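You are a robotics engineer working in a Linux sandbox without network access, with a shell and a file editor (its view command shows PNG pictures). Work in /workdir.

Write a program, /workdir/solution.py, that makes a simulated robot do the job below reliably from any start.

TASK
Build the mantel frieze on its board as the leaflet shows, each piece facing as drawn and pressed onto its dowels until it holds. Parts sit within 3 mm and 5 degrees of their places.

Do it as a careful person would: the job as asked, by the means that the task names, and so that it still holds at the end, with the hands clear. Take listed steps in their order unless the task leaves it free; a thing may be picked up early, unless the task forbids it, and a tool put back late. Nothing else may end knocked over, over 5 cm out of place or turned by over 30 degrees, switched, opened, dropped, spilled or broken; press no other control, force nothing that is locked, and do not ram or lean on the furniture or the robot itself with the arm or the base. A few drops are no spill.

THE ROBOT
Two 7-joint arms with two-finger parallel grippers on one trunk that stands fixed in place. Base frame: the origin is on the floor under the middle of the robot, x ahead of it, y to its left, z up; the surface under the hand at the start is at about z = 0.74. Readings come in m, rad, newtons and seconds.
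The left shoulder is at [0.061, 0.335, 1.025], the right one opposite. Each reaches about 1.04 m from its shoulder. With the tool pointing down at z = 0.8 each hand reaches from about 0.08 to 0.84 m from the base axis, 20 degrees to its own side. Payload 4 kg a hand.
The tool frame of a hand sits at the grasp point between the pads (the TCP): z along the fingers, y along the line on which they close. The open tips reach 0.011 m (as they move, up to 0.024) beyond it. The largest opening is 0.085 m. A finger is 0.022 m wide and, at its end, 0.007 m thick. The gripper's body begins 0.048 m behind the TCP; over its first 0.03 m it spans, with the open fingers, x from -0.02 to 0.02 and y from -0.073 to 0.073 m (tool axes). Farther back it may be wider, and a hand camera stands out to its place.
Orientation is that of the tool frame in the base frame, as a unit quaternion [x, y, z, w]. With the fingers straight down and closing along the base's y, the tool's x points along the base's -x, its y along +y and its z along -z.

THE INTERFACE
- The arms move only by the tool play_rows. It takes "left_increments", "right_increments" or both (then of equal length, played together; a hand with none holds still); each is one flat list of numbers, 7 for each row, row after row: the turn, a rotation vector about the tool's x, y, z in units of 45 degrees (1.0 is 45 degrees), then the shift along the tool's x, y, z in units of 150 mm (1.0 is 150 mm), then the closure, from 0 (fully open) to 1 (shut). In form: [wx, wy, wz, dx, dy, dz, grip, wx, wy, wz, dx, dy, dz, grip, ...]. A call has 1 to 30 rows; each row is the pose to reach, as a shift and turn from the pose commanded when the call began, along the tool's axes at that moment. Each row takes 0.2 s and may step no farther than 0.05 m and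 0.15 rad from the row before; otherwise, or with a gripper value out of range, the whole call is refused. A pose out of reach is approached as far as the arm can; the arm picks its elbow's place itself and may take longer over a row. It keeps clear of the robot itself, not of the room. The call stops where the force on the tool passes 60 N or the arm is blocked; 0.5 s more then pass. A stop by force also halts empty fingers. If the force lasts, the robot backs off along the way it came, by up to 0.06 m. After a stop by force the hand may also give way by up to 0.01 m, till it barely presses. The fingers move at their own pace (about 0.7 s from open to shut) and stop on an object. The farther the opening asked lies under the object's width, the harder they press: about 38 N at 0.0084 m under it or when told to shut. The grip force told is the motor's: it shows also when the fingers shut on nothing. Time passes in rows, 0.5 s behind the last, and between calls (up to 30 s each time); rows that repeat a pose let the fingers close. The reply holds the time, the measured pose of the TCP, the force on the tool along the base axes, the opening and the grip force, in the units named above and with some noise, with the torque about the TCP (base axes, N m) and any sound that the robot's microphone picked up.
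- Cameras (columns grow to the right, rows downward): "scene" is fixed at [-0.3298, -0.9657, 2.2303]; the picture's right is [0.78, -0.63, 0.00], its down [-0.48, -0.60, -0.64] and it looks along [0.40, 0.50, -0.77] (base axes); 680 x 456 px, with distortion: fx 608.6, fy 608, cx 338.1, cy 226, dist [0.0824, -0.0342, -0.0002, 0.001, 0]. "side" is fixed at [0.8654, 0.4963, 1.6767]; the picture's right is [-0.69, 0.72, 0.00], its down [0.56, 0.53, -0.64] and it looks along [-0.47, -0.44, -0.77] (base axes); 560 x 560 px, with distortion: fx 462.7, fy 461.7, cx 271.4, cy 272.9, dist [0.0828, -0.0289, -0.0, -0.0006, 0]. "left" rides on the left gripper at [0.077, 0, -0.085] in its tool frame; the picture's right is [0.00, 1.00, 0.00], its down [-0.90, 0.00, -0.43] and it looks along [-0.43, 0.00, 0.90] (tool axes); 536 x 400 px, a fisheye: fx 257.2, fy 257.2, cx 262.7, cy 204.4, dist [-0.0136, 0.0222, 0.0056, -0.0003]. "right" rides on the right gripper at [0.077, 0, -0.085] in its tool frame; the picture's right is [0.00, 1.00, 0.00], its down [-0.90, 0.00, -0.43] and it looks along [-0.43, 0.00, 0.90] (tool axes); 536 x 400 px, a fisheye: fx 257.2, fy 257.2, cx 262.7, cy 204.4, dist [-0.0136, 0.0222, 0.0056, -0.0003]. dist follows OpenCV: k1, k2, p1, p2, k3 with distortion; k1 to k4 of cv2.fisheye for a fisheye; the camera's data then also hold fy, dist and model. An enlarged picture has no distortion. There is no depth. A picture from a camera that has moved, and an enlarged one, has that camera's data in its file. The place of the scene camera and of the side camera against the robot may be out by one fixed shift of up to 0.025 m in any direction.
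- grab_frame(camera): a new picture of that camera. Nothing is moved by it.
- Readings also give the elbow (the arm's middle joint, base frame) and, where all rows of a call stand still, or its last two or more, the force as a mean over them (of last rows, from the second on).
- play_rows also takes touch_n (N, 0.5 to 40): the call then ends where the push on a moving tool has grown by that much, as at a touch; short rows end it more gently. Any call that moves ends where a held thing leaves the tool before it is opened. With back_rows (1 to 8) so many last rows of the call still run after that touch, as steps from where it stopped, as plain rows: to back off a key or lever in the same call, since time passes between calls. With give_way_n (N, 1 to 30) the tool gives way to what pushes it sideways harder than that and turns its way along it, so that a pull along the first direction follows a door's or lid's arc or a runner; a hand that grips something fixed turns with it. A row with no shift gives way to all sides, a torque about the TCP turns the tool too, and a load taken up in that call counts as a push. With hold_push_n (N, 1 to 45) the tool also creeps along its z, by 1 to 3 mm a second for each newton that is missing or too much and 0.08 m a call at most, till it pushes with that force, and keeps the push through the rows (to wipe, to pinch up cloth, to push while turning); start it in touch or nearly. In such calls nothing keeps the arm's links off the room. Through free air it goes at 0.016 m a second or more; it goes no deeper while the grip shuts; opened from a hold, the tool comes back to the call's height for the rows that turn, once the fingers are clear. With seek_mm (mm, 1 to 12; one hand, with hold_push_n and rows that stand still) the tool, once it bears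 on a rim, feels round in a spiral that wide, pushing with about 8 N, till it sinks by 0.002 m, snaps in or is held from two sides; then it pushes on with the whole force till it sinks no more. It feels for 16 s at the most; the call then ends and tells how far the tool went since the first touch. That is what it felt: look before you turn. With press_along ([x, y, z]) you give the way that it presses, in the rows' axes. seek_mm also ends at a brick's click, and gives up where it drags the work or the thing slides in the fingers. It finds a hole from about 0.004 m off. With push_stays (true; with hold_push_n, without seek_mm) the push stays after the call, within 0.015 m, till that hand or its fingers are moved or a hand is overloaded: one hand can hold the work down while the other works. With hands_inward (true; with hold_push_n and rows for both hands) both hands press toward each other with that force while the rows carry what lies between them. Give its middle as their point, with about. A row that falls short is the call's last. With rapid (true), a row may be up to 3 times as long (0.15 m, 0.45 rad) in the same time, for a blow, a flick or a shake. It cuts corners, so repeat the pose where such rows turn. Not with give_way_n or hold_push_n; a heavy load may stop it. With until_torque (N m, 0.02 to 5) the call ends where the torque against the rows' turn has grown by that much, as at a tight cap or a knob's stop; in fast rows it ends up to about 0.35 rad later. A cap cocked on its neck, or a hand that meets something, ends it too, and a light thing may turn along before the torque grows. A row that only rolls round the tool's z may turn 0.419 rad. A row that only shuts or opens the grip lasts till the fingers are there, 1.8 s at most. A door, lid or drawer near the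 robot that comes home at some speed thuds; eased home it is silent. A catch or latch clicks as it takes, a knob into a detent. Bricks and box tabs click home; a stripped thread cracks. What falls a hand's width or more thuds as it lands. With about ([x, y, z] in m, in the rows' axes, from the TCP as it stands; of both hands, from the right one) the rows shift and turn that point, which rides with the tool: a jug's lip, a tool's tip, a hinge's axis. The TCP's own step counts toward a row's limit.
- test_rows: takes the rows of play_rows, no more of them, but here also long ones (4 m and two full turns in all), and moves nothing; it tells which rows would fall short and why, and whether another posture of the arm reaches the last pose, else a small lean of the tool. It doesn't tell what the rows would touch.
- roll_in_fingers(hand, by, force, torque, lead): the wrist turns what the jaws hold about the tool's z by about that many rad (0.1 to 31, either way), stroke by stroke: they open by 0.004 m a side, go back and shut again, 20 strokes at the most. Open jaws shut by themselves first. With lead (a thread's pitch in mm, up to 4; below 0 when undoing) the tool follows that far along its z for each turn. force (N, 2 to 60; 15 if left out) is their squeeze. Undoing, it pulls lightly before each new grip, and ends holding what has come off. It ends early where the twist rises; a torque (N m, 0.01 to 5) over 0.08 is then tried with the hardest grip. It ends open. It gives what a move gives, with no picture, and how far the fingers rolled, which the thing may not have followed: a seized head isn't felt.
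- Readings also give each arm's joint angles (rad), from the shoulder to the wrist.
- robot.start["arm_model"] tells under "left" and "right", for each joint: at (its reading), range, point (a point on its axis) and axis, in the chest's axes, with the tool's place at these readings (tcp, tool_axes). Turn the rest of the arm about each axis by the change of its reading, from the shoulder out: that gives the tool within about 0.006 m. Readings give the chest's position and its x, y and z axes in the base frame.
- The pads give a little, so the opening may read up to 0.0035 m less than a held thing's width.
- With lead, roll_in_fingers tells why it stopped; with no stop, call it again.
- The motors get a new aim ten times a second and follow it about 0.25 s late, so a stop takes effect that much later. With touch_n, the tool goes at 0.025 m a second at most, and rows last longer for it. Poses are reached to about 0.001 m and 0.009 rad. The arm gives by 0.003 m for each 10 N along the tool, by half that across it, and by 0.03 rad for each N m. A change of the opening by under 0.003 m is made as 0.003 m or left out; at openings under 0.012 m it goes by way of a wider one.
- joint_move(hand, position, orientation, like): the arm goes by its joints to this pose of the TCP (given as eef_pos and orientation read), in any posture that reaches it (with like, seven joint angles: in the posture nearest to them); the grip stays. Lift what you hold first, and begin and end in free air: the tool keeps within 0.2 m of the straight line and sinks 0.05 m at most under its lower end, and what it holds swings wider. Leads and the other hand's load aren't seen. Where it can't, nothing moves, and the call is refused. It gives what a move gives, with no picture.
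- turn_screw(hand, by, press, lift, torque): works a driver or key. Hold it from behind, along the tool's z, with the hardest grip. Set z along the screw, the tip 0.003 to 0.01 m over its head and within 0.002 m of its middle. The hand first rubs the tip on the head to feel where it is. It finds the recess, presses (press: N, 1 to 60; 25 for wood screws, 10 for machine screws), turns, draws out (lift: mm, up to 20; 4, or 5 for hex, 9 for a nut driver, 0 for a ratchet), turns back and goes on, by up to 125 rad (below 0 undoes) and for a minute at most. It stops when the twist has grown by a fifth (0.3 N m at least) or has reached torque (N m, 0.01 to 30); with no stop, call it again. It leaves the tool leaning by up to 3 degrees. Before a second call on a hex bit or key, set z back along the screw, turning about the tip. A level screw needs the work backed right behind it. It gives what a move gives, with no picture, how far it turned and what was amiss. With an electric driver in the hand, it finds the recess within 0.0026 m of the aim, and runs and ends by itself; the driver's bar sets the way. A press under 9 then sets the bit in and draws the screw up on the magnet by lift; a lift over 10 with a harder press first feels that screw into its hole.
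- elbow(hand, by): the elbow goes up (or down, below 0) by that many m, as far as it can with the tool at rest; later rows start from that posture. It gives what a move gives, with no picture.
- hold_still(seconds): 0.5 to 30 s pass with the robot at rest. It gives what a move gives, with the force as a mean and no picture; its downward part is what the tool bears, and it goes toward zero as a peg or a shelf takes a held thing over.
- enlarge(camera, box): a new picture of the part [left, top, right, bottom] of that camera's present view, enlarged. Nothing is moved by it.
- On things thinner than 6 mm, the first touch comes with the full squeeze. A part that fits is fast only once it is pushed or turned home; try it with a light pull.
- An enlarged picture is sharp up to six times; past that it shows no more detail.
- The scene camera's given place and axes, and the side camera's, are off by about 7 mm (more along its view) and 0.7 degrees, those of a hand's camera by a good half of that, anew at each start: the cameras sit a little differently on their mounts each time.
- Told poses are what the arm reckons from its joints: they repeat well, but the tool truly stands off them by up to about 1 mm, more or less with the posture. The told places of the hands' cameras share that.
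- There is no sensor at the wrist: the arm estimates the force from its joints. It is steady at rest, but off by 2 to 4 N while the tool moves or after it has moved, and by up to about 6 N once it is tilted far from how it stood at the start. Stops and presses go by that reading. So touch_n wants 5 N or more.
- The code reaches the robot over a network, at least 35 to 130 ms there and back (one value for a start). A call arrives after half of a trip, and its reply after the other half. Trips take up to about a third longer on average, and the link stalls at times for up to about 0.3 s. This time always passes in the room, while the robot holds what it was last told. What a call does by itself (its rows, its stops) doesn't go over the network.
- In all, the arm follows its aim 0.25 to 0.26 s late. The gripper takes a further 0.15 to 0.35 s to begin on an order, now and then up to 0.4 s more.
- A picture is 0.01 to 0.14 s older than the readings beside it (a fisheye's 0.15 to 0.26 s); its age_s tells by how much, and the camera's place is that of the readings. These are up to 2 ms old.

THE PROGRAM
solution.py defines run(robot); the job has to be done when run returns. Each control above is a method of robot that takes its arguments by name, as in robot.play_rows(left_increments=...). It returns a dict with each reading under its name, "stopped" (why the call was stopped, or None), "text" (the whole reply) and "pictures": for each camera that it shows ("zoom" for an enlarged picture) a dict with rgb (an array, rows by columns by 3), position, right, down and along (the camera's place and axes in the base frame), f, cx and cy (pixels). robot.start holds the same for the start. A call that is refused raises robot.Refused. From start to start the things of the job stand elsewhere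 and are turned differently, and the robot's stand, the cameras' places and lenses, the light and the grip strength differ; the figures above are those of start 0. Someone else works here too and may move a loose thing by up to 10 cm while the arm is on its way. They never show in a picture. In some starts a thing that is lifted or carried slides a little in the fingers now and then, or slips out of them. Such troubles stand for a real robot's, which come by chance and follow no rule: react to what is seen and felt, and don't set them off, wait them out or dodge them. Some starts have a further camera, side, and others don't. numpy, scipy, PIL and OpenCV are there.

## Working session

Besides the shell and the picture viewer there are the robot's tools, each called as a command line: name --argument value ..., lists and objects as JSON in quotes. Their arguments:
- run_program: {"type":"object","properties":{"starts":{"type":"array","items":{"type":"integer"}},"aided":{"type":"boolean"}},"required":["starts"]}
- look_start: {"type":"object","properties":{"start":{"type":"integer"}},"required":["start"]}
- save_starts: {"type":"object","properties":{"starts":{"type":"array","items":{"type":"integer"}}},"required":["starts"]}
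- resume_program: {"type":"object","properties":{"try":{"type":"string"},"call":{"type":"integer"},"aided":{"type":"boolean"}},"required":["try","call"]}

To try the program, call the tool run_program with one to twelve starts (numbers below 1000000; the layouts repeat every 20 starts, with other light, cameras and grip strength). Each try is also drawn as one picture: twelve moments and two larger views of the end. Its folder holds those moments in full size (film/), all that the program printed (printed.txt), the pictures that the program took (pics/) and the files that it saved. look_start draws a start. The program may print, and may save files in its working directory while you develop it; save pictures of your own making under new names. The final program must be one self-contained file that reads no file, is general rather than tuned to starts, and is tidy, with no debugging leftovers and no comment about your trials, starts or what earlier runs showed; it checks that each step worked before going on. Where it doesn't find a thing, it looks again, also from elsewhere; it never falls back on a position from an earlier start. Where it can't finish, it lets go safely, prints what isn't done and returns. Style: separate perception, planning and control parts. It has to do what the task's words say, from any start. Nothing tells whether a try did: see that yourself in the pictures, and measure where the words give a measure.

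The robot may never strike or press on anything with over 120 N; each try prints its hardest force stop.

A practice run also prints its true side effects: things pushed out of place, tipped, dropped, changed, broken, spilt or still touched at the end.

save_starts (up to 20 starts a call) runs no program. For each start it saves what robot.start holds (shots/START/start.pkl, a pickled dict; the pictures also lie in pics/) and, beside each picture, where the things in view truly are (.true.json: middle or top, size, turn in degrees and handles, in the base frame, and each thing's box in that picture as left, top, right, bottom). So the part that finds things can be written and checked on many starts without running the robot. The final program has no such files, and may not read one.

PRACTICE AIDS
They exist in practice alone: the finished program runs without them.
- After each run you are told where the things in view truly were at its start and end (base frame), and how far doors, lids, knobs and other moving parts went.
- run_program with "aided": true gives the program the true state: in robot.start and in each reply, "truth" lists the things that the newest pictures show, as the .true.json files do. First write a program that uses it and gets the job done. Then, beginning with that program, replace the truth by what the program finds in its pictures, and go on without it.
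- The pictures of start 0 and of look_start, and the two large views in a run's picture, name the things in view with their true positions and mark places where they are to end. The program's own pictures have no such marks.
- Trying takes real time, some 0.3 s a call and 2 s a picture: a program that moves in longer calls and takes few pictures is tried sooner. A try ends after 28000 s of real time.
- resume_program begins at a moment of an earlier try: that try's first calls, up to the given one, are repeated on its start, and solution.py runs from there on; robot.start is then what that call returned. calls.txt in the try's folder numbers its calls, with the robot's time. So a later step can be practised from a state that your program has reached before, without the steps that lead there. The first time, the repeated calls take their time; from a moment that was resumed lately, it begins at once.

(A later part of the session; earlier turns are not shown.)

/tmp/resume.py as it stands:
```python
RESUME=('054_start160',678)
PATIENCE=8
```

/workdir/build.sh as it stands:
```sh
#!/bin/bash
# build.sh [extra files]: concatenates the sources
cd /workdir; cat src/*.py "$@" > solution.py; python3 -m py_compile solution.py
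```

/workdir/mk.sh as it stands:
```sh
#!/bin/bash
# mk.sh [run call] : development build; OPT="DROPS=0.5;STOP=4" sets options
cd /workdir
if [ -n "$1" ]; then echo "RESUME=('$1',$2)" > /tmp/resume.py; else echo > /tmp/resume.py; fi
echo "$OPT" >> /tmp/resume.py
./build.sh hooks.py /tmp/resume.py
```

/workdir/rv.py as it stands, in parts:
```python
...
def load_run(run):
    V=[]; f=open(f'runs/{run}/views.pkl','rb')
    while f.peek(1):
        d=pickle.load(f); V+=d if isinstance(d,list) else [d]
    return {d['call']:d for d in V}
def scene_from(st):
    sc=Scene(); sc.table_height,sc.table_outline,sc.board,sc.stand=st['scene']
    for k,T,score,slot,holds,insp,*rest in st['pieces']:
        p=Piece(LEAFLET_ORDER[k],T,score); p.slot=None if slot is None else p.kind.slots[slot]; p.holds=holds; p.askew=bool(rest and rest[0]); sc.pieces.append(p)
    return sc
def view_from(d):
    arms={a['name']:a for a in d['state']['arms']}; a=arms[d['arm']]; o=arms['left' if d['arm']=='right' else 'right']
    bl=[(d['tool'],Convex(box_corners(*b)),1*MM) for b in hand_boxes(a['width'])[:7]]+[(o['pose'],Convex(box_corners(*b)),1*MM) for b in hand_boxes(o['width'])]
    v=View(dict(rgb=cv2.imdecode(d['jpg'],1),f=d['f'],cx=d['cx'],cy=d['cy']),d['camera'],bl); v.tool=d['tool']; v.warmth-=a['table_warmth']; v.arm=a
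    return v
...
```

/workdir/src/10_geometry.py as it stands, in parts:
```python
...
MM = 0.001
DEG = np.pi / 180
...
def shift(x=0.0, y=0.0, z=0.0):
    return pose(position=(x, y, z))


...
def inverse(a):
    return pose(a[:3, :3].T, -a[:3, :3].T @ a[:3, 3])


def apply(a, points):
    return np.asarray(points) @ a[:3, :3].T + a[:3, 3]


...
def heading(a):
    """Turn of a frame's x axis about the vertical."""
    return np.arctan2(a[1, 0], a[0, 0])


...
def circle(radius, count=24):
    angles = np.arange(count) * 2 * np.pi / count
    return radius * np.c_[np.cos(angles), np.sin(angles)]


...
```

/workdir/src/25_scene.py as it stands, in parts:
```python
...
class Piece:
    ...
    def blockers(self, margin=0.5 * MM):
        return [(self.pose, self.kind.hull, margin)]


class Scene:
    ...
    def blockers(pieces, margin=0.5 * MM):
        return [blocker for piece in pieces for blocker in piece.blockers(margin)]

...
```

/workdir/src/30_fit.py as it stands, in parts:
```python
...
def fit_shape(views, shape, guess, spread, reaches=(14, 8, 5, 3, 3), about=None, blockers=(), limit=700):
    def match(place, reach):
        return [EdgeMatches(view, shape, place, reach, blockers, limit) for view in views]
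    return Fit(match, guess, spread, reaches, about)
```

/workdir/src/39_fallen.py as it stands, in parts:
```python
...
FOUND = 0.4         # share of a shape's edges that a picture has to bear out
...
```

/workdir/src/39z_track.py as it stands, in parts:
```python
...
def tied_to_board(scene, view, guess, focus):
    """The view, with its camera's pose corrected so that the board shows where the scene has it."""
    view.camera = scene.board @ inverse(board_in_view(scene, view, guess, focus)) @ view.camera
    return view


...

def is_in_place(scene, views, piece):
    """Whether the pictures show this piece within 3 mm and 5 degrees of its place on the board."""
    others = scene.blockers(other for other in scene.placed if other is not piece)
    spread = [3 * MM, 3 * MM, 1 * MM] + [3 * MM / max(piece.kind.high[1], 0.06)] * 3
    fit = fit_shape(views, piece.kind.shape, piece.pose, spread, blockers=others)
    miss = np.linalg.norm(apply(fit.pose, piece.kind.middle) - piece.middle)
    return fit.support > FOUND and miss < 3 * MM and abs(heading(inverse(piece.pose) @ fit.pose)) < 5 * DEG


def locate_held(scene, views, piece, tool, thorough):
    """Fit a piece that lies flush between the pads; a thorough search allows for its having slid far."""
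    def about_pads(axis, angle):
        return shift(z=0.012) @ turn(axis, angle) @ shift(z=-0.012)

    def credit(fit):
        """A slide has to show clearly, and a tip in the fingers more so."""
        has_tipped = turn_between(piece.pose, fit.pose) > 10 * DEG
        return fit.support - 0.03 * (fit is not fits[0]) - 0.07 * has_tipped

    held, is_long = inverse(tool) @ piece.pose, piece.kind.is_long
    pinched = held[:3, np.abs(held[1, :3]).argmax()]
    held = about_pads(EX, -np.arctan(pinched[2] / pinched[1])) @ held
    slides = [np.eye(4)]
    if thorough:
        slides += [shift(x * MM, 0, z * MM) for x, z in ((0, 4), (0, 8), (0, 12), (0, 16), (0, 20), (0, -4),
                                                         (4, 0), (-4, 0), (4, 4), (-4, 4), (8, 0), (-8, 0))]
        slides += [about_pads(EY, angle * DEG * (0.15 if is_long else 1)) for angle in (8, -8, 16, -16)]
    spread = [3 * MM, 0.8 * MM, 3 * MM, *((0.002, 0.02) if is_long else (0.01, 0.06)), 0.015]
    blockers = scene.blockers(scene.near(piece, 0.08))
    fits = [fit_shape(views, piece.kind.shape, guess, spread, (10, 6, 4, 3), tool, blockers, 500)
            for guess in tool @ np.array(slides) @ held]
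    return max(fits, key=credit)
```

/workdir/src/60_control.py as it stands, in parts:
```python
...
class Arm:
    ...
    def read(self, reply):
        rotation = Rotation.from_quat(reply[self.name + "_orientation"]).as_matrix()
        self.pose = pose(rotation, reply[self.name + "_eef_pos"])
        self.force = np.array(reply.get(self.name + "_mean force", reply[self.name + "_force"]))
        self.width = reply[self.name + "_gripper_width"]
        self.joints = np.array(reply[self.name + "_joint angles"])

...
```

View /workdir/v/a.png

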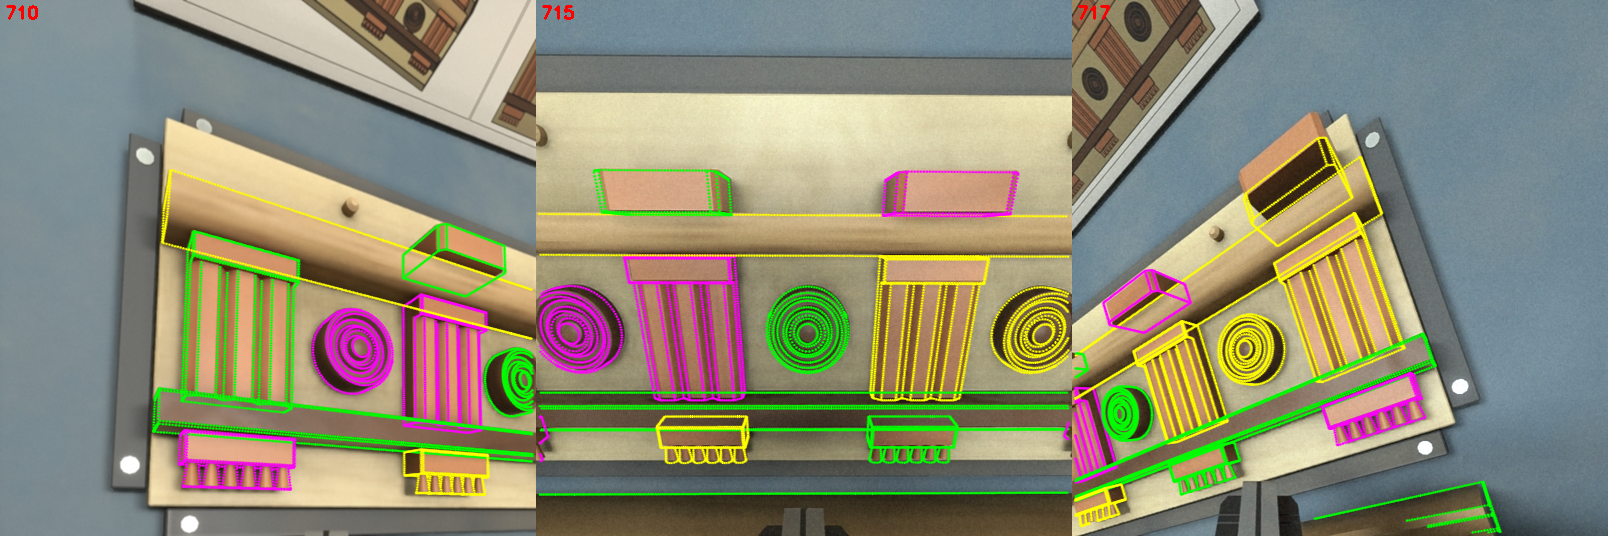

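```bash
cd /workdir && python3 - <<'EOF'
p='src/39z_track.py'; s=open(p).read()
old=s[s.index('def is_in_place'):s.index('def locate_held')]
new='''def is_in_place(scene, views, piece):
    """Whether the pictures show this piece within 3 mm and 5 degrees of its place, rather than beside it."""
    others = scene.blockers(other for other in scene.placed if other is not piece)
    spread = [3 * MM, 3 * MM, 1 * MM] + [3 * MM / max(piece.kind.high[1], 0.06)] * 3
    fit, *rivals = [fit_shape(views, piece.kind.shape, shift(*offset) @ piece.pose, spread, blockers=others)
                    for offset in ((0, 0), *circle(7 * MM, 8), *circle(14 * MM, 12))]
    miss = np.linalg.norm(apply(fit.pose, piece.kind.middle) - piece.middle)
    is_best = fit.support > max(FOUND, *(rival.support - 0.1 for rival in rivals))
    return is_best and miss < 3 * MM and abs(heading(inverse(piece.pose) @ fit.pose)) < 5 * DEG


'''
open(p,'w').write(s.replace(old,new))
EOF
./build.sh; cat dev.py | head -20; cat > t75.py <<'EOF'
from rv import *
import re
def check(run,calls=None):
    R=load_run(run); calls=calls or sorted(R)[-3:]
    sc=scene_from(R[calls[-1]]['state']); views=[]
    for c,y in zip(calls,(0.14,0,-0.14)):
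        views.append(tied_to_board(sc,view_from(R[c]),sc.board,apply(sc.board,(0,y,0.02))))
    out=[]; t=time.time()
    for p in sc.placed:
        others = sc.blockers(o for o in sc.placed if o is not p)
        spread = [3 * MM, 3 * MM, 1 * MM] + [3 * MM / max(p.kind.high[1], 0.06)] * 3
        fit,*riv=[fit_shape(views,p.kind.shape,shift(*o)@p.pose,spread,blockers=others) for o in ((0, 0), *circle(7 * MM, 8), *circle(14 * MM, 12))]
        far=[r for r in riv if np.linalg.norm(apply(r.pose,p.kind.middle)-p.middle)>3*MM]
        b=max(r.support for r in riv); f=max([r.support for r in far],default=0)
        if b>fit.support+0.03 or f>fit.support-0.05: out.append(f'{p.kind.name[:4]}{p.slot[1,3]:.2f} {fit.support:.2f} any {b:.2f} far {f:.2f}')
    print(run,f'{time.time()-t:.0f}s',out,flush=True)
if __name__=='__main__':
    check('055_start160',[710,715,717])
    for r in sys.argv[1:]: check(r.split('/')[-1])
EOF
nproc; timeout 500 python3 t75.py runs/053_start14[0-4] runs/054_start15[1-3]
```

```text
import glob,pickle,sys,time
def load(upto='99'):
    return ''.join(open(f).read() for f in sorted(glob.glob('/workdir/src/*.py')) if f.split('/')[-1][:2]<=upto)
exec(compile(load(),'built','exec'))
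np.set_printoptions(precision=4,suppress=True,linewidth=170)
from mont import mont
def draw(view,items,scale=1,text=''):
    im=cv2.resize(view.rgb[...,::-1],None,fx=scale,fy=scale,interpolation=cv2.INTER_CUBIC)
    for k,(shape,place) in enumerate(items):
        p,_=shape.visible_edges(apply(inverse(place),view.eye)); p=apply(place,p); p=p[view.shows(p)]
        for q in (view.project(p)+0.5)*scale-0.5:
            cv2.circle(im,(int(q[0]*16),int(q[1]*16)),10,[(0,255,0),(255,0,255),(0,255,255)][k%3],-1,cv2.LINE_AA,4)
    cv2.putText(im,text,(5,18),0,0.55,(0,0,255),2)
    return im
2
055_start160 23s ['dark0.00 0.71 any 0.70 far 0.70', 'roun0.00 0.74 any 0.74 far 0.72', 'tall-0.18 0.49 any 0.89 far 0.89']
053_start140 31s ['dark0.00 0.73 any 0.71 far 0.71', 'roun0.00 0.88 any 0.89 far 0.88', 'tall0.18 0.86 any 0.92 far 0.92', 'corn0.00 0.84 any 0.80 far 0.80']
053_start141 32s ['dark0.00 0.78 any 0.75 far 0.75', 'roun0.00 0.91 any 0.91 far 0.87', 'tall-0.18 0.89 any 0.94 far 0.94', 'corn0.00 0.86 any 0.83 far 0.83']
053_start142 34s ['dark0.00 0.69 any 0.68 far 0.67', 'roun0.00 0.92 any 0.90 far 0.90', 'tall-0.18 0.84 any 0.86 far 0.86', 'tall0.18 0.87 any 0.90 far 0.90', 'corn0.00 0.81 any 0.77 far 0.77']
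053_start143 35s ['dark0.00 0.73 any 0.72 far 0.71', 'corn0.00 0.87 any 0.84 far 0.84']
053_start144 29s ['dark0.00 0.66 any 0.65 far 0.64', 'roun0.00 0.89 any 0.88 far 0.88', 'tall-0.18 0.84 any 0.88 far 0.88', 'tall0.18 0.84 any 0.88 far 0.88', 'corn0.00 0.83 any 0.78 far 0.78']
054_start151 29s ['dark0.00 0.74 any 0.73 far 0.72', 'roun0.00 0.94 any 0.91 far 0.90', 'tall0.18 0.87 any 0.94 far 0.94', 'corn0.00 0.86 any 0.81 far 0.81']
054_start152 28s ['dark0.00 0.68 any 0.65 far 0.65', 'roun0.00 0.90 any 0.89 far 0.89', 'tall-0.18 0.90 any 0.89 far 0.89', 'tall0.18 0.87 any 0.92 far 0.92', 'corn0.00 0.85 any 0.82 far 0.82']
054_start153 31s ['dark0.00 0.72 any 0.70 far 0.70', 'roun0.00 0.91 any 0.88 far 0.87', 'tall-0.18 0.85 any 0.92 far 0.92', 'corn0.00 0.85 any 0.81 far 0.81']
```

```bash
cd /workdir && sed -i 's/for offset in ((0, 0), \*circle(7 \* MM, 8), \*circle(14 \* MM, 12))\]/for offset in ((0, 0), *circle(7 * MM, 4), *circle(14 * MM, 8))]/; s/rival.support - 0.1 for/rival.support - 0.15 for/' src/39z_track.py && sed -n 103,116p src/39z_track.py && python3 - <<'EOF'
from rv import *
R=load_run('055_start160'); calls=[710,715,717]
sc=scene_from(R[717]['state']); views=[tied_to_board(sc,view_from(R[c]),sc.board,apply(sc.board,(0,y,0.02))) for c,y in zip(calls,(0.14,0,-0.14))]
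t=time.time(); print([(p.kind.name[:4],bool(is_in_place(sc,views,p))) for p in sc.placed],time.time()-t)
EOF
OPT="PATIENCE=6" ./mk.sh 054_start160 678
```

```text
def is_in_place(scene, views, piece):
    """Whether the pictures show this piece within 3 mm and 5 degrees of its place, rather than beside it."""
    others = scene.blockers(other for other in scene.placed if other is not piece)
    spread = [3 * MM, 3 * MM, 1 * MM] + [3 * MM / max(piece.kind.high[1], 0.06)] * 3
    fit, *rivals = [fit_shape(views, piece.kind.shape, shift(*offset) @ piece.pose, spread, blockers=others)
                    for offset in ((0, 0), *circle(7 * MM, 4), *circle(14 * MM, 8))]
    miss = np.linalg.norm(apply(fit.pose, piece.kind.middle) - piece.middle)
    is_best = fit.support > max(FOUND, *(rival.support - 0.15 for rival in rivals))
    return is_best and miss < 3 * MM and abs(heading(inverse(piece.pose) @ fit.pose)) < 5 * DEG


def locate_held(scene, views, piece, tool, thorough):
    """Fit a piece that lies flush between the pads; a thorough search allows for its having slid far."""
    def about_pads(axis, angle):
[('groo', True), ('groo', True), ('groo', True), ('groo', True), ('rose', True), ('rose', True), ('rose', True), ('dark', True), ('toot', True), ('toot', True), ('toot', True), ('toot', True), ('roun', True), ('tall', True), ('tall', True), ('tall', False)] 16.216416358947754
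```

resume_program --try "054_start160" --call 678

```text
start 160: the program ran to its end; ended at 1666 s after 186 calls; force stops 0; side effects: none; picture: runs/056_start160/film.png
truly, at the start (base frame, m): grooved block middle [0.431, 0.452, 0.748], turned 136.0 degrees; grooved block middle [0.504, 0.3, 0.748], turned -140.0 degrees; grooved block middle [0.604, 0.337, 0.748], turned 129.0 degrees; grooved block middle [0.641, 0.247, 0.748], turned 71.0 degrees; round rosette middle [0.4, 0.275, 0.747], turned -64.0 degrees; round rosette middle [0.327, 0.229, 0.747], turned 8.0 degrees; round rosette middle [0.354, 0.353, 0.747], turned -95.0 degrees; dark flat band middle [0.314, -0.102, 0.751], turned -86.0 degrees; toothed strip middle [0.403, -0.549, 0.748], turned -167.0 degrees; toothed strip middle [0.606, -0.428, 0.748], turned 157.0 degrees; toothed strip middle [0.514, -0.381, 0.748], turned 69.0 degrees; toothed strip middle [0.509, -0.468, 0.748], turned 102.0 degrees; rounded moulding middle [0.364, -0.044, 0.753], turned -89.0 degrees; tall block middle [0.71, -0.381, 0.747], turned 68.0 degrees; tall block middle [0.415, -0.344, 0.747], turned 162.0 degrees; tall block middle [0.403, -0.448, 0.747], turned -140.0 degrees
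truly, at the end (base frame, m): grooved block middle [0.552, -0.23, 0.767], turned -90.0 degrees; grooved block middle [0.552, 0.01, 0.767], turned -90.0 degrees; grooved block middle [0.552, 0.13, 0.767], turned -90.0 degrees; grooved block middle [0.552, -0.11, 0.767], turned -90.0 degrees; round rosette middle [0.552, 0.07, 0.765], turned -62.0 degrees; round rosette middle [0.552, -0.17, 0.765], turned -22.0 degrees; round rosette middle [0.552, -0.05, 0.765], turned -128.0 degrees; dark flat band middle [0.509, -0.05, 0.769], turned -90.0 degrees; toothed strip middle [0.49, -0.23, 0.766], turned -90.0 degrees; toothed strip middle [0.49, -0.11, 0.766], turned -89.0 degrees; toothed strip middle [0.49, 0.13, 0.766], turned -90.0 degrees; toothed strip middle [0.49, 0.01, 0.766], turned -90.0 degrees; rounded moulding middle [0.596, -0.05, 0.771], turned -90.0 degrees; tall block middle [0.611, -0.23, 0.775], turned 90.0 degrees; tall block middle [0.611, 0.01, 0.775], turned -90.0 degrees; tall block middle [0.611, 0.13, 0.775], turned -90.0 degrees
260s END 18 hold; [(717, 'tall block does not go home'), 'OK'] slides [] stuck []
```

```bash
cd /workdir && OPT="PATIENCE=16" ./mk.sh && tail -3 solution.py
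```

```text
    print(f'{time.time()-T0:.0f}s END',sum(p.holds for p in JOB.scene.pieces),'hold;',SETBACKS,'slides',SLIDES,'stuck',STUCK)

PATIENCE=16
```

run_program --starts '[163,164,165,166,167,168,169,170,171,172,173,174]'

```text
start 163: the program ran to its end; ended at 1360 s after 702 calls; force stops 0; side effects: none; picture: runs/057_start163/film.png
truly, at the start (base frame, m): grooved block middle [0.594, 0.531, 0.748], turned 18.0 degrees; grooved block middle [0.371, 0.387, 0.748], turned 169.0 degrees; grooved block middle [0.487, 0.384, 0.748], turned -69.0 degrees; grooved block middle [0.704, 0.41, 0.748], turned -107.0 degrees; round rosette middle [0.291, 0.392, 0.747], turned -36.0 degrees; round rosette middle [0.438, 0.586, 0.747], turned 177.0 degrees; round rosette middle [0.358, 0.517, 0.747], turned 130.0 degrees; dark flat band middle [0.26, 0.061, 0.751], turned -90.0 degrees; toothed strip middle [0.632, -0.22, 0.748], turned -41.0 degrees; toothed strip middle [0.244, -0.187, 0.748], turned 179.0 degrees; toothed strip middle [0.264, -0.293, 0.748], turned -177.0 degrees; toothed strip middle [0.557, -0.407, 0.748], turned 96.0 degrees; rounded moulding middle [0.302, 0.026, 0.753], turned -90.0 degrees; tall block middle [0.442, -0.279, 0.747], turned -125.0 degrees; tall block middle [0.351, -0.276, 0.747], turned 174.0 degrees; tall block middle [0.348, -0.361, 0.747], turned 138.0 degrees
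truly, at the end (base frame, m): grooved block middle [0.502, -0.131, 0.767], turned -90.0 degrees; grooved block middle [0.502, 0.109, 0.767], turned -90.0 degrees; grooved block middle [0.502, 0.229, 0.767], turned -90.0 degrees; grooved block middle [0.502, -0.011, 0.767], turned -90.0 degrees; round rosette middle [0.502, 0.049, 0.765], turned -38.0 degrees; round rosette middle [0.502, -0.071, 0.765], turned 113.0 degrees; round rosette middle [0.502, 0.169, 0.765], turned 104.0 degrees; dark flat band middle [0.459, 0.049, 0.769], turned -90.0 degrees; toothed strip middle [0.44, -0.131, 0.766], turned -90.0 degrees; toothed strip middle [0.44, 0.229, 0.766], turned -90.0 degrees; toothed strip middle [0.44, 0.109, 0.766], turned -90.0 degrees; toothed strip middle [0.44, -0.011, 0.766], turned -90.0 degrees; rounded moulding middle [0.546, 0.049, 0.771], turned -90.0 degrees; tall block middle [0.561, -0.131, 0.775], turned -90.0 degrees; tall block middle [0.561, 0.109, 0.775], turned -90.0 degrees; tall block middle [0.561, -0.011, 0.775], turned -90.0 degrees
1047s END 18 hold; ['4314141', 'OK'] slides [] stuck [185, 322, 413, 499, 594]

start 164: the program ran to its end; ended at 1466 s after 748 calls; force stops 0; side effects: none; picture: runs/057_start164/film.png
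truly, at the start (base frame, m): grooved block middle [0.343, 0.519, 0.748], turned 97.0 degrees; grooved block middle [0.445, 0.338, 0.748], turned -151.0 degrees; grooved block middle [0.463, 0.498, 0.748], turned 151.0 degrees; grooved block middle [0.689, 0.288, 0.748], turned -66.0 degrees; round rosette middle [0.332, 0.282, 0.747], turned 106.0 degrees; round rosette middle [0.559, 0.33, 0.747], turned 1.0 degrees; round rosette middle [0.634, 0.453, 0.747], turned -140.0 degrees; dark flat band middle [0.306, 0.012, 0.751], turned -87.0 degrees; toothed strip middle [0.386, -0.387, 0.748], turned 137.0 degrees; toothed strip middle [0.566, -0.321, 0.748], turned 69.0 degrees; toothed strip middle [0.366, -0.501, 0.748], turned -167.0 degrees; toothed strip middle [0.667, -0.296, 0.748], turned -27.0 degrees; rounded moulding middle [0.363, -0.001, 0.753], turned -90.0 degrees; tall block middle [0.481, -0.356, 0.747], turned -144.0 degrees; tall block middle [0.356, -0.306, 0.747], turned 105.0 degrees; tall block middle [0.573, -0.447, 0.747], turned 60.0 degrees
truly, at the end (base frame, m): grooved block middle [0.552, -0.18, 0.767], turned -90.0 degrees; grooved block middle [0.552, 0.18, 0.767], turned -90.0 degrees; grooved block middle [0.552, -0.06, 0.767], turned -90.0 degrees; grooved block middle [0.552, 0.06, 0.767], turned -90.0 degrees; round rosette middle [0.552, 0.0, 0.765], turned 76.0 degrees; round rosette middle [0.552, -0.12, 0.765], turned -25.0 degrees; round rosette middle [0.552, 0.12, 0.765], turned -136.0 degrees; dark flat band middle [0.509, 0.0, 0.769], turned -90.0 degrees; toothed strip middle [0.49, 0.18, 0.766], turned -90.0 degrees; toothed strip middle [0.49, -0.06, 0.766], turned -90.0 degrees; toothed strip middle [0.49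, 0.06, 0.766], turned -90.0 degrees; toothed strip middle [0.49, -0.18, 0.766], turned -90.0 degrees; rounded moulding middle [0.596, 0.0, 0.771], turned -90.0 degrees; tall block middle [0.611, 0.06, 0.775], turned -90.0 degrees; tall block middle [0.611, 0.18, 0.775], turned 90.0 degrees; tall block middle [0.611, -0.18, 0.775], turned -90.0 degrees
1182s END 18 hold; ['4314141', (63, 'grooved block slipped out'), (260, 'rosette slipped out'), (288, 'redo 0'), 'OK'] slides [] stuck [209, 285, 336, 368, 457]

start 165: the program ran to its end; ended at 1492 s after 759 calls; force stops 0; side effects: none; picture: runs/057_start165/film.png
truly, at the start (base frame, m): grooved block middle [0.747, 0.282, 0.748], turned -104.0 degrees; grooved block middle [0.397, 0.438, 0.748], turned 137.0 degrees; grooved block middle [0.44, 0.294, 0.748], turned -109.0 degrees; grooved block middle [0.547, 0.474, 0.748], turned 141.0 degrees; round rosette middle [0.283, 0.28, 0.747], turned -55.0 degrees; round rosette middle [0.3, 0.365, 0.747], turned 135.0 degrees; round rosette middle [0.707, 0.4, 0.747], turned 140.0 degrees; dark flat band middle [0.332, -0.018, 0.751], turned -90.0 degrees; toothed strip middle [0.375, -0.262, 0.748], turned 103.0 degrees; toothed strip middle [0.509, -0.332, 0.748], turned -89.0 degrees; toothed strip middle [0.562, -0.365, 0.748], turned 167.0 degrees; toothed strip middle [0.414, -0.497, 0.748], turned -168.0 degrees; rounded moulding middle [0.366, 0.0, 0.753], turned -90.0 degrees; tall block middle [0.488, -0.474, 0.747], turned -69.0 degrees; tall block middle [0.334, -0.336, 0.747], turned 133.0 degrees; tall block middle [0.718, -0.4, 0.747], turned 177.0 degrees
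truly, at the end (base frame, m): grooved block middle [0.552, -0.18, 0.767], turned -90.0 degrees; grooved block middle [0.552, 0.06, 0.767], turned -90.0 degrees; grooved block middle [0.552, 0.18, 0.767], turned -90.0 degrees; grooved block middle [0.552, -0.06, 0.767], turned -90.0 degrees; round rosette middle [0.552, -0.12, 0.765], turned -84.0 degrees; round rosette middle [0.552, 0.0, 0.765], turned 107.0 degrees; round rosette middle [0.552, 0.12, 0.765], turned 110.0 degrees; dark flat band middle [0.509, 0.0, 0.769], turned -90.0 degrees; toothed strip middle [0.49, 0.18, 0.766], turned -90.0 degrees; toothed strip middle [0.49, -0.18, 0.766], turned -90.0 degrees; toothed strip middle [0.49, 0.06, 0.766], turned -90.0 degrees; toothed strip middle [0.49, -0.06, 0.766], turned -90.0 degrees; rounded moulding middle [0.596, 0.0, 0.771], turned -90.0 degrees; tall block middle [0.611, -0.18, 0.775], turned -90.0 degrees; tall block middle [0.611, -0.06, 0.775], turned -90.0 degrees; tall block middle [0.611, 0.18, 0.775], turned -90.0 degrees
1211s END 18 hold; ['4314141', (495, 'tall block slipped out'), 'OK'] slides [276, 371, 637, 721] stuck [100, 317]

start 166: the program ran to its end; ended at 1583 s after 815 calls; force stops 0; side effects: none; picture: runs/057_start166/film.png
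truly, at the start (base frame, m): grooved block middle [0.528, 0.33, 0.748], turned -139.0 degrees; grooved block middle [0.648, 0.505, 0.748], turned 135.0 degrees; grooved block middle [0.809, 0.377, 0.748], turned -166.0 degrees; grooved block middle [0.705, 0.317, 0.748], turned 173.0 degrees; round rosette middle [0.619, 0.293, 0.747], turned -11.0 degrees; round rosette middle [0.811, 0.468, 0.747], turned 114.0 degrees; round rosette middle [0.547, 0.467, 0.747], turned -111.0 degrees; dark flat band middle [0.454, 0.006, 0.751], turned -93.0 degrees; toothed strip middle [0.507, -0.426, 0.748], turned -173.0 degrees; toothed strip middle [0.876, -0.381, 0.748], turned -19.0 degrees; toothed strip middle [0.699, -0.305, 0.748], turned 57.0 degrees; toothed strip middle [0.478, -0.381, 0.748], turned -169.0 degrees; rounded moulding middle [0.503, 0.021, 0.753], turned -91.0 degrees; tall block middle [0.619, -0.394, 0.747], turned 152.0 degrees; tall block middle [0.832, -0.287, 0.747], turned -102.0 degrees; tall block middle [0.495, -0.313, 0.747], turned -9.0 degrees
truly, at the end (base frame, m): grooved block middle [0.702, 0.179, 0.767], turned -90.0 degrees; grooved block middle [0.702, -0.181, 0.767], turned -90.0 degrees; grooved block middle [0.702, -0.061, 0.767], turned -90.0 degrees; grooved block middle [0.702, 0.059, 0.767], turned -90.0 degrees; round rosette middle [0.702, -0.121, 0.765], turned -17.0 degrees; round rosette middle [0.702, -0.001, 0.765], turned 57.0 degrees; round rosette middle [0.702, 0.119, 0.765], turned -136.0 degrees; dark flat band middle [0.659, -0.001, 0.769], turned -90.0 degrees; toothed strip middle [0.64, -0.181, 0.766], turned -90.0 degrees; toothed strip middle [0.64, 0.179, 0.766], turned -90.0 degrees; toothed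 strip middle [0.64, 0.059, 0.766], turned -90.0 degrees; toothed strip middle [0.64, -0.061, 0.766], turned -90.0 degrees; rounded moulding middle [0.746, 0.0, 0.771], turned -90.0 degrees; tall block middle [0.761, -0.06, 0.775], turned -90.0 degrees; tall block middle [0.761, 0.06, 0.775], turned 90.0 degrees; tall block middle [0.761, -0.18, 0.775], turned 90.0 degrees
1228s END 18 hold; ['4324041', (197, 'rosette is not where it was'), (268, 'rosette slipped out'), (402, 'redo 0'), (426, 'toothed strip slipped out'), (635, 'redo 0'), 'OK'] slides [474, 525, 564] stuck [399, 450, 632, 639]

start 167: the program ran to its end; ended at 1470 s after 791 calls; force stops 0; side effects: none; picture: runs/057_start167/film.png
truly, at the start (base frame, m): grooved block middle [0.484, 0.317, 0.748], turned 136.0 degrees; grooved block middle [0.624, 0.32, 0.748], turned 17.0 degrees; grooved block middle [0.573, 0.432, 0.748], turned -154.0 degrees; grooved block middle [0.286, 0.494, 0.748], turned 154.0 degrees; round rosette middle [0.286, 0.344, 0.747], turned 163.0 degrees; round rosette middle [0.401, 0.451, 0.747], turned 132.0 degrees; round rosette middle [0.398, 0.343, 0.747], turned -77.0 degrees; dark flat band middle [0.261, -0.025, 0.751], turned -90.0 degrees; toothed strip middle [0.421, -0.438, 0.748], turned 19.0 degrees; toothed strip middle [0.479, -0.296, 0.748], turned 22.0 degrees; toothed strip middle [0.572, -0.419, 0.748], turned 15.0 degrees; toothed strip middle [0.407, -0.297, 0.748], turned -118.0 degrees; rounded moulding middle [0.314, -0.032, 0.753], turned -90.0 degrees; tall block middle [0.34, -0.342, 0.747], turned -103.0 degrees; tall block middle [0.714, -0.309, 0.747], turned -19.0 degrees; tall block middle [0.589,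 -0.29, 0.747], turned -6.0 degrees
truly, at the end (base frame, m): grooved block middle [0.501, 0.18, 0.767], turned -90.0 degrees; grooved block middle [0.502, -0.18, 0.767], turned -90.0 degrees; grooved block middle [0.502, 0.06, 0.767], turned -90.0 degrees; grooved block middle [0.502, -0.06, 0.767], turned -90.0 degrees; round rosette middle [0.502, 0.0, 0.765], turned 135.0 degrees; round rosette middle [0.501, 0.12, 0.765], turned 105.0 degrees; round rosette middle [0.502, -0.12, 0.765], turned -104.0 degrees; dark flat band middle [0.459, 0.0, 0.769], turned -90.0 degrees; toothed strip middle [0.44, -0.06, 0.766], turned -90.0 degrees; toothed strip middle [0.44, -0.18, 0.766], turned -90.0 degrees; toothed strip middle [0.44, 0.06, 0.766], turned -90.0 degrees; toothed strip middle [0.44, 0.18, 0.766], turned -90.0 degrees; rounded moulding middle [0.545, 0.0, 0.771], turned -90.0 degrees; tall block middle [0.561, 0.06, 0.775], turned 90.0 degrees; tall block middle [0.561, -0.18, 0.775], turned -90.0 degrees; tall block middle [0.561, -0.06, 0.775], turned -90.0 degrees
1244s END 18 hold; ['4314141', (75, 'redo -0'), (202, 'redo 0'), (377, 'redo 1'), (385, 'redo -0'), (505, 'tall block slipped out'), (633, 'tall block slipped out'), 'OK'] slides [] stuck [72, 199, 234, 374, 382, 416]

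start 168: the program ran to its end; ended at 1460 s after 776 calls; force stops 0; side effects: none; picture: runs/057_start168/film.png
truly, at the start (base frame, m): grooved block middle [0.595, 0.401, 0.748], turned -24.0 degrees; grooved block middle [0.429, 0.41, 0.748], turned -48.0 degrees; grooved block middle [0.65, 0.495, 0.748], turned 106.0 degrees; grooved block middle [0.709, 0.393, 0.748], turned -57.0 degrees; round rosette middle [0.484, 0.613, 0.747], turned -94.0 degrees; round rosette middle [0.408, 0.598, 0.747], turned 118.0 degrees; round rosette middle [0.754, 0.612, 0.747], turned 84.0 degrees; dark flat band middle [0.422, 0.104, 0.751], turned -91.0 degrees; toothed strip middle [0.494, -0.249, 0.748], turned -139.0 degrees; toothed strip middle [0.426, -0.301, 0.748], turned 177.0 degrees; toothed strip middle [0.523, -0.339, 0.748], turned 139.0 degrees; toothed strip middle [0.689, -0.213, 0.748], turned -145.0 degrees; rounded moulding middle [0.464, 0.102, 0.753], turned -92.0 degrees; tall block middle [0.614, -0.343, 0.747], turned 3.0 degrees; tall block middle [0.867, -0.101, 0.747], turned 167.0 degrees; tall block middle [0.559, -0.178, 0.747], turned -72.0 degrees
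truly, at the end (base frame, m): grooved block middle [0.652, 0.04, 0.767], turned -90.0 degrees; grooved block middle [0.652, -0.08, 0.767], turned -90.0 degrees; grooved block middle [0.652, 0.16, 0.767], turned -90.0 degrees; grooved block middle [0.652, 0.28, 0.767], turned -90.0 degrees; round rosette middle [0.652, 0.1, 0.765], turned -156.0 degrees; round rosette middle [0.652, 0.22, 0.765], turned 89.0 degrees; round rosette middle [0.652, -0.02, 0.765], turned -6.0 degrees; dark flat band middle [0.609, 0.1, 0.769], turned -90.0 degrees; toothed strip middle [0.59, 0.04, 0.766], turned -90.0 degrees; toothed strip middle [0.59, -0.08, 0.766], turned -90.0 degrees; toothed strip middle [0.59, 0.16, 0.766], turned -90.0 degrees; toothed strip middle [0.59, 0.28, 0.766], turned -90.0 degrees; rounded moulding middle [0.695, 0.1, 0.771], turned -90.0 degrees; tall block middle [0.711, 0.16, 0.775], turned -90.0 degrees; tall block middle [0.711, 0.04, 0.775], turned -90.0 degrees; tall block middle [0.711, -0.08, 0.775], turned 90.0 degrees
1149s END 18 hold; ['4314141', (415, 'redo -1'), (423, 'redo -1'), (431, 'redo -1'), (431, 'toothed strip has slid too far in fingers'), (465, 'redo -1'), (473, 'redo -1'), 'OK'] slides [632, 689] stuck [69, 212, 412, 420, 428, 462, 470, 569, 656]

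start 169: the program ran to its end; ended at 1579 s after 803 calls; force stops 0; side effects: none; picture: runs/057_start169/film.png
truly, at the start (base frame, m): grooved block middle [0.595, 0.34, 0.748], turned 112.0 degrees; grooved block middle [0.583, 0.433, 0.748], turned 143.0 degrees; grooved block middle [0.413, 0.421, 0.748], turned -8.0 degrees; grooved block middle [0.689, 0.473, 0.748], turned -14.0 degrees; round rosette middle [0.333, 0.374, 0.747], turned -123.0 degrees; round rosette middle [0.438, 0.547, 0.747], turned 95.0 degrees; round rosette middle [0.333, 0.551, 0.747], turned 125.0 degrees; dark flat band middle [0.329, 0.05, 0.751], turned -88.0 degrees; toothed strip middle [0.404, -0.35, 0.748], turned 116.0 degrees; toothed strip middle [0.62, -0.365, 0.748], turned -88.0 degrees; toothed strip middle [0.505, -0.342, 0.748], turned 119.0 degrees; toothed strip middle [0.306, -0.304, 0.748], turned 22.0 degrees; rounded moulding middle [0.378, 0.066, 0.753], turned -90.0 degrees; tall block middle [0.444, -0.248, 0.747], turned -90.0 degrees; tall block middle [0.636, -0.264, 0.747], turned 90.0 degrees; tall block middle [0.351, -0.23, 0.747], turned 72.0 degrees
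truly, at the end (base frame, m): grooved block middle [0.552, -0.131, 0.767], turned -90.0 degrees; grooved block middle [0.552, 0.229, 0.767], turned -90.0 degrees; grooved block middle [0.552, 0.109, 0.767], turned -90.0 degrees; grooved block middle [0.552, -0.011, 0.767], turned -90.0 degrees; round rosette middle [0.552, 0.049, 0.765], turned 172.0 degrees; round rosette middle [0.552, 0.169, 0.765], turned 67.0 degrees; round rosette middle [0.552, -0.071, 0.765], turned 74.0 degrees; dark flat band middle [0.509, 0.05, 0.769], turned -90.0 degrees; toothed strip middle [0.49, 0.11, 0.766], turned -90.0 degrees; toothed strip middle [0.49, 0.23, 0.766], turned -90.0 degrees; toothed strip middle [0.49, -0.01, 0.766], turned -90.0 degrees; toothed strip middle [0.49, -0.13, 0.766], turned -90.0 degrees; rounded moulding middle [0.596, 0.049, 0.771], turned -90.0 degrees; tall block middle [0.611, 0.229, 0.775], turned -90.0 degrees; tall block middle [0.611, -0.131, 0.775], turned -90.0 degrees; tall block middle [0.611, -0.011, 0.775], turned -90.0 degrees
1267s END 18 hold; ['4314141', (122, 'grooved block slipped out'), (449, 'redo 0'), 'OK'] slides [179, 247, 492, 556, 605, 658, 725] stuck [186, 446, 577, 732]

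start 170: the program ran to its end; ended at 1557 s after 811 calls; force stops 0; side effects: none; picture: runs/057_start170/film.png
truly, at the start (base frame, m): grooved block middle [0.798, 0.355, 0.748], turned 97.0 degrees; grooved block middle [0.462, 0.475, 0.748], turned -83.0 degrees; grooved block middle [0.601, 0.29, 0.748], turned -65.0 degrees; grooved block middle [0.735, 0.253, 0.748], turned 56.0 degrees; round rosette middle [0.473, 0.255, 0.747], turned -31.0 degrees; round rosette middle [0.495, 0.367, 0.747], turned 47.0 degrees; round rosette middle [0.65, 0.458, 0.747], turned -85.0 degrees; dark flat band middle [0.41, -0.04, 0.751], turned -88.0 degrees; toothed strip middle [0.835, -0.316, 0.748], turned 95.0 degrees; toothed strip middle [0.663, -0.459, 0.748], turned 174.0 degrees; toothed strip middle [0.439, -0.363, 0.748], turned 88.0 degrees; toothed strip middle [0.501, -0.455, 0.748], turned 127.0 degrees; rounded moulding middle [0.456, -0.103, 0.753], turned -91.0 degrees; tall block middle [0.668, -0.385, 0.747], turned -3.0 degrees; tall block middle [0.516, -0.322, 0.747], turned -44.0 degrees; tall block middle [0.58, -0.411, 0.747], turned 133.0 degrees
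truly, at the end (base frame, m): grooved block middle [0.652, -0.11, 0.767], turned -90.0 degrees; grooved block middle [0.652, -0.23, 0.767], turned -90.0 degrees; grooved block middle [0.652, 0.01, 0.767], turned -90.0 degrees; grooved block middle [0.652, 0.13, 0.767], turned -90.0 degrees; round rosette middle [0.652, -0.05, 0.765], turned -57.0 degrees; round rosette middle [0.652, 0.07, 0.765], turned 16.0 degrees; round rosette middle [0.652, -0.17, 0.765], turned -113.0 degrees; dark flat band middle [0.609, -0.05, 0.769], turned -90.0 degrees; toothed strip middle [0.59, -0.11, 0.766], turned -90.0 degrees; toothed strip middle [0.59, 0.01, 0.766], turned -90.0 degrees; toothed strip middle [0.59, -0.23, 0.766], turned -90.0 degrees; toothed strip middle [0.59, 0.13, 0.766], turned -90.0 degrees; rounded moulding middle [0.696, -0.05, 0.771], turned -90.0 degrees; tall block middle [0.711, -0.11, 0.775], turned 90.0 degrees; tall block middle [0.711, -0.23, 0.775], turned -90.0 degrees; tall block middle [0.711, 0.01, 0.775], turned -90.0 degrees
1251s END 18 hold; ['4324041', (324, 'redo 0'), (674, 'redo 0'), 'OK'] slides [312] stuck [146, 211, 319, 378, 579, 671]

start 171: the program ran to its end; ended at 1618 s after 829 calls; force stops 0; side effects: none; picture: runs/057_start171/film.png
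truly, at the start (base frame, m): grooved block middle [0.394, 0.506, 0.748], turned 54.0 degrees; grooved block middle [0.491, 0.285, 0.748], turned 118.0 degrees; grooved block middle [0.843, 0.28, 0.748], turned -3.0 degrees; grooved block middle [0.728, 0.441, 0.748], turned -179.0 degrees; round rosette middle [0.532, 0.465, 0.747], turned -150.0 degrees; round rosette middle [0.47, 0.365, 0.747], turned 88.0 degrees; round rosette middle [0.377, 0.335, 0.747], turned 80.0 degrees; dark flat band middle [0.386, 0.024, 0.751], turned 90.0 degrees; toothed strip middle [0.649, -0.371, 0.748], turned 86.0 degrees; toothed strip middle [0.61, -0.294, 0.748], turned 140.0 degrees; toothed strip middle [0.549, -0.375, 0.748], turned 133.0 degrees; toothed strip middle [0.722, -0.369, 0.748], turned -118.0 degrees; rounded moulding middle [0.416, 0.0, 0.753], turned -90.0 degrees; tall block middle [0.706, -0.262, 0.747], turned 42.0 degrees; tall block middle [0.836, -0.325, 0.747], turned 24.0 degrees; tall block middle [0.423, -0.516, 0.747], turned 89.0 degrees
truly, at the end (base frame, m): grooved block middle [0.602, -0.06, 0.767], turned -90.0 degrees; grooved block middle [0.602, 0.18, 0.767], turned -90.0 degrees; grooved block middle [0.602, -0.18, 0.767], turned -90.0 degrees; grooved block middle [0.602, 0.06, 0.767], turned -90.0 degrees; round rosette middle [0.602, 0.12, 0.765], turned 178.0 degrees; round rosette middle [0.602, 0.0, 0.765], turned 55.0 degrees; round rosette middle [0.602, -0.12, 0.765], turned 51.0 degrees; dark flat band middle [0.559, 0.0, 0.769], turned 90.0 degrees; toothed strip middle [0.54, -0.06, 0.766], turned -90.0 degrees; toothed strip middle [0.54, 0.06, 0.766], turned -90.0 degrees; toothed strip middle [0.54, -0.18,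 0.766], turned -90.0 degrees; toothed strip middle [0.54, 0.18, 0.766], turned -90.0 degrees; rounded moulding middle [0.646, 0.0, 0.771], turned -90.0 degrees; tall block middle [0.661, -0.18, 0.775], turned 90.0 degrees; tall block middle [0.661, 0.18, 0.775], turned -90.0 degrees; tall block middle [0.661, 0.06, 0.775], turned -90.0 degrees
1282s END 18 hold; ['4314141', (117, 'grooved block is not where it was'), (287, 'pull'), (386, 'toothed strip slipped out'), (543, 'tall block slipped out'), (716, 'right hand did not get to its pose'), (719, 'tall block slipped out'), 'OK'] slides [503, 561, 656] stuck [518, 582]

start 172: the program ran to its end; ended at 1297 s after 687 calls; force stops 0; side effects: none; picture: runs/057_start172/film.png
truly, at the start (base frame, m): grooved block middle [0.494, 0.369, 0.748], turned 14.0 degrees; grooved block middle [0.462, 0.284, 0.748], turned 100.0 degrees; grooved block middle [0.549, 0.494, 0.748], turned 8.0 degrees; grooved block middle [0.643, 0.313, 0.748], turned 23.0 degrees; round rosette middle [0.422, 0.46, 0.747], turned 81.0 degrees; round rosette middle [0.39, 0.372, 0.747], turned -17.0 degrees; round rosette middle [0.671, 0.421, 0.747], turned 148.0 degrees; dark flat band middle [0.31, 0.024, 0.751], turned -92.0 degrees; toothed strip middle [0.553, -0.381, 0.748], turned -41.0 degrees; toothed strip middle [0.369, -0.499, 0.748], turned 96.0 degrees; toothed strip middle [0.473, -0.364, 0.748], turned 90.0 degrees; toothed strip middle [0.414, -0.292, 0.748], turned 141.0 degrees; rounded moulding middle [0.368, 0.018, 0.753], turned -93.0 degrees; tall block middle [0.345, -0.394, 0.747], turned -143.0 degrees; tall block middle [0.505, -0.287, 0.747], turned -91.0 degrees; tall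 block middle [0.475, -0.51, 0.747], turned -178.0 degrees
truly, at the end (base frame, m): grooved block middle [0.552, -0.06, 0.767], turned -90.0 degrees; grooved block middle [0.552, 0.18, 0.767], turned -90.0 degrees; grooved block middle [0.552, 0.06, 0.767], turned -90.0 degrees; grooved block middle [0.552, -0.18, 0.767], turned -90.0 degrees; round rosette middle [0.552, 0.0, 0.765], turned 54.0 degrees; round rosette middle [0.552, -0.12, 0.765], turned -47.0 degrees; round rosette middle [0.552, 0.12, 0.765], turned 121.0 degrees; dark flat band middle [0.509, 0.0, 0.769], turned -90.0 degrees; toothed strip middle [0.49, -0.18, 0.766], turned -90.0 degrees; toothed strip middle [0.49, -0.06, 0.766], turned -90.0 degrees; toothed strip middle [0.49, 0.06, 0.766], turned -90.0 degrees; toothed strip middle [0.49, 0.18, 0.766], turned -90.0 degrees; rounded moulding middle [0.595, 0.0, 0.771], turned -90.0 degrees; tall block middle [0.611, 0.18, 0.775], turned -90.0 degrees; tall block middle [0.611, -0.18, 0.775], turned -90.0 degrees; tall block middle [0.611, 0.06, 0.775], turned -90.0 degrees
1046s END 18 hold; ['4314141', (378, 'redo -0'), (549, 'redo -0'), 'OK'] slides [271] stuck [247, 375, 546, 634]

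start 173: the program ran to its end; ended at 1475 s after 784 calls; force stops 0; side effects: none; picture: runs/057_start173/film.png
truly, at the start (base frame, m): grooved block middle [0.428, 0.442, 0.748], turned 136.0 degrees; grooved block middle [0.805, 0.234, 0.748], turned 103.0 degrees; grooved block middle [0.609, 0.426, 0.748], turned 30.0 degrees; grooved block middle [0.614, 0.254, 0.748], turned 1.0 degrees; round rosette middle [0.447, 0.258, 0.747], turned 58.0 degrees; round rosette middle [0.419, 0.345, 0.747], turned 113.0 degrees; round rosette middle [0.519, 0.349, 0.747], turned 128.0 degrees; dark flat band middle [0.353, -0.074, 0.751], turned -87.0 degrees; toothed strip middle [0.376, -0.503, 0.748], turned -139.0 degrees; toothed strip middle [0.613, -0.467, 0.748], turned 66.0 degrees; toothed strip middle [0.714, -0.39, 0.748], turned 108.0 degrees; toothed strip middle [0.491, -0.362, 0.748], turned 130.0 degrees; rounded moulding middle [0.415, -0.053, 0.753], turned -88.0 degrees; tall block middle [0.571, -0.364, 0.747], turned -78.0 degrees; tall block middle [0.371, -0.387, 0.747], turned 97.0 degrees; tall block middle [0.801, -0.298, 0.747], turned 115.0 degrees
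truly, at the end (base frame, m): grooved block middle [0.602, -0.11, 0.767], turned -90.0 degrees; grooved block middle [0.602, -0.23, 0.767], turned -90.0 degrees; grooved block middle [0.602, 0.13, 0.767], turned -90.0 degrees; grooved block middle [0.602, 0.01, 0.767], turned -90.0 degrees; round rosette middle [0.602, -0.17, 0.765], turned 31.0 degrees; round rosette middle [0.602, 0.07, 0.765], turned 116.0 degrees; round rosette middle [0.602, -0.05, 0.765], turned 103.0 degrees; dark flat band middle [0.559, -0.05, 0.769], turned -90.0 degrees; toothed strip middle [0.54, -0.23, 0.766], turned -90.0 degrees; toothed strip middle [0.54, 0.01, 0.766], turned -90.0 degrees; toothed strip middle [0.54, -0.11, 0.766], turned -90.0 degrees; toothed strip middle [0.54, 0.13, 0.766], turned -90.0 degrees; rounded moulding middle [0.646, -0.05, 0.771], turned -90.0 degrees; tall block middle [0.661, -0.11, 0.775], turned -90.0 degrees; tall block middle [0.661, -0.23, 0.775], turned 90.0 degrees; tall block middle [0.661, 0.13, 0.775], turned 90.0 degrees
1209s END 18 hold; ['4324041', 'OK'] slides [] stuck [711]

start 174: the program ran to its end; ended at 2035 s after 912 calls; force stops 0; side effects: none; picture: runs/057_start174/film.png
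truly, at the start (base frame, m): grooved block middle [0.438, 0.384, 0.748], turned 138.0 degrees; grooved block middle [0.559, 0.31, 0.748], turned 55.0 degrees; grooved block middle [0.659, 0.352, 0.748], turned 177.0 degrees; grooved block middle [0.823, 0.256, 0.748], turned 116.0 degrees; round rosette middle [0.376, 0.502, 0.747], turned -74.0 degrees; round rosette middle [0.467, 0.257, 0.747], turned 161.0 degrees; round rosette middle [0.495, 0.491, 0.747], turned 42.0 degrees; dark flat band middle [0.366, 0.008, 0.751], turned -92.0 degrees; toothed strip middle [0.516, -0.332, 0.748], turned -13.0 degrees; toothed strip middle [0.541, -0.394, 0.748], turned -89.0 degrees; toothed strip middle [0.614, -0.291, 0.748], turned 104.0 degrees; toothed strip middle [0.655, -0.459, 0.748], turned -162.0 degrees; rounded moulding middle [0.407, -0.008, 0.753], turned -90.0 degrees; tall block middle [0.366, -0.409, 0.747], turned 21.0 degrees; tall block middle [0.826, -0.277, 0.747], turned -10.0 degrees; tall block middle [0.702, -0.322, 0.747], turned -78.0 degrees
truly, at the end (base frame, m): grooved block middle [0.602, 0.059, 0.767], turned -90.0 degrees; grooved block middle [0.602, -0.061, 0.767], turned -90.0 degrees; grooved block middle [0.602, 0.179, 0.767], turned -90.0 degrees; grooved block middle [0.602, -0.181, 0.767], turned -90.0 degrees; round rosette middle [0.602, -0.121, 0.765], turned -74.0 degrees; round rosette middle [0.602, 0.119, 0.765], turned 164.0 degrees; round rosette middle [0.602, -0.001, 0.765], turned 14.0 degrees; dark flat band middle [0.736, 0.295, 0.751], turned -89.0 degrees; toothed strip middle [0.516, -0.332, 0.748], turned -13.0 degrees; toothed strip middle [0.541, -0.394, 0.748], turned -89.0 degrees; toothed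 strip middle [0.614, -0.291, 0.748], turned 104.0 degrees; toothed strip middle [0.655, -0.459, 0.748], turned -162.0 degrees; rounded moulding middle [0.407, -0.008, 0.753], turned -90.0 degrees; tall block middle [0.366, -0.409, 0.747], turned 21.0 degrees; tall block middle [0.826, -0.277, 0.747], turned -10.0 degrees; tall block middle [0.702, -0.322, 0.747], turned -78.0 degrees
1722s END 7 hold; ['5314131', (92, 'grooved block is not where it was'), (238, 'rosette is not where it was'), (318, 'dark band is not where it was'), (346, 'dark band has slid too far in fingers'), (376, 'dark band has slid too far in fingers'), (406, 'dark band has slid too far in fingers'), (436, 'dark band has slid too far in fingers'), (458, 'dark band slipped out'), (511, 'fingers did not close on dark band as they should'), (537, 'dark band is not where it was'), (594, 'redo 1'), (606, 'redo 1'), (618, 'redo 0'), (630, 'redo 0'), (630, 'dark band does not go onto its dowels'), (655, 'dark band slipped out'), (694, 'redo 0'), (706, 'redo 1'), (721, 'redo 0'), (733, 'redo 0'), (733, 'dark band does not go onto its dowels'), (765, 'dark band has slid too far in fingers'), (795, 'dark band has slid too far in fingers'), (825, 'dark band has slid too far in fingers'), (855, 'dark band has slid too far in fingers'), (903, 'redo 1'), (903, 'dark band has slid too far in fingers'), (903, 'GIVEUP', 'dark band has slid too far in fingers')] slides [342, 372, 402, 432, 578, 761, 765, 791, 821, 851, 881] stuck [190, 589, 601, 613, 625, 689, 701, 716, 728, 898]
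```

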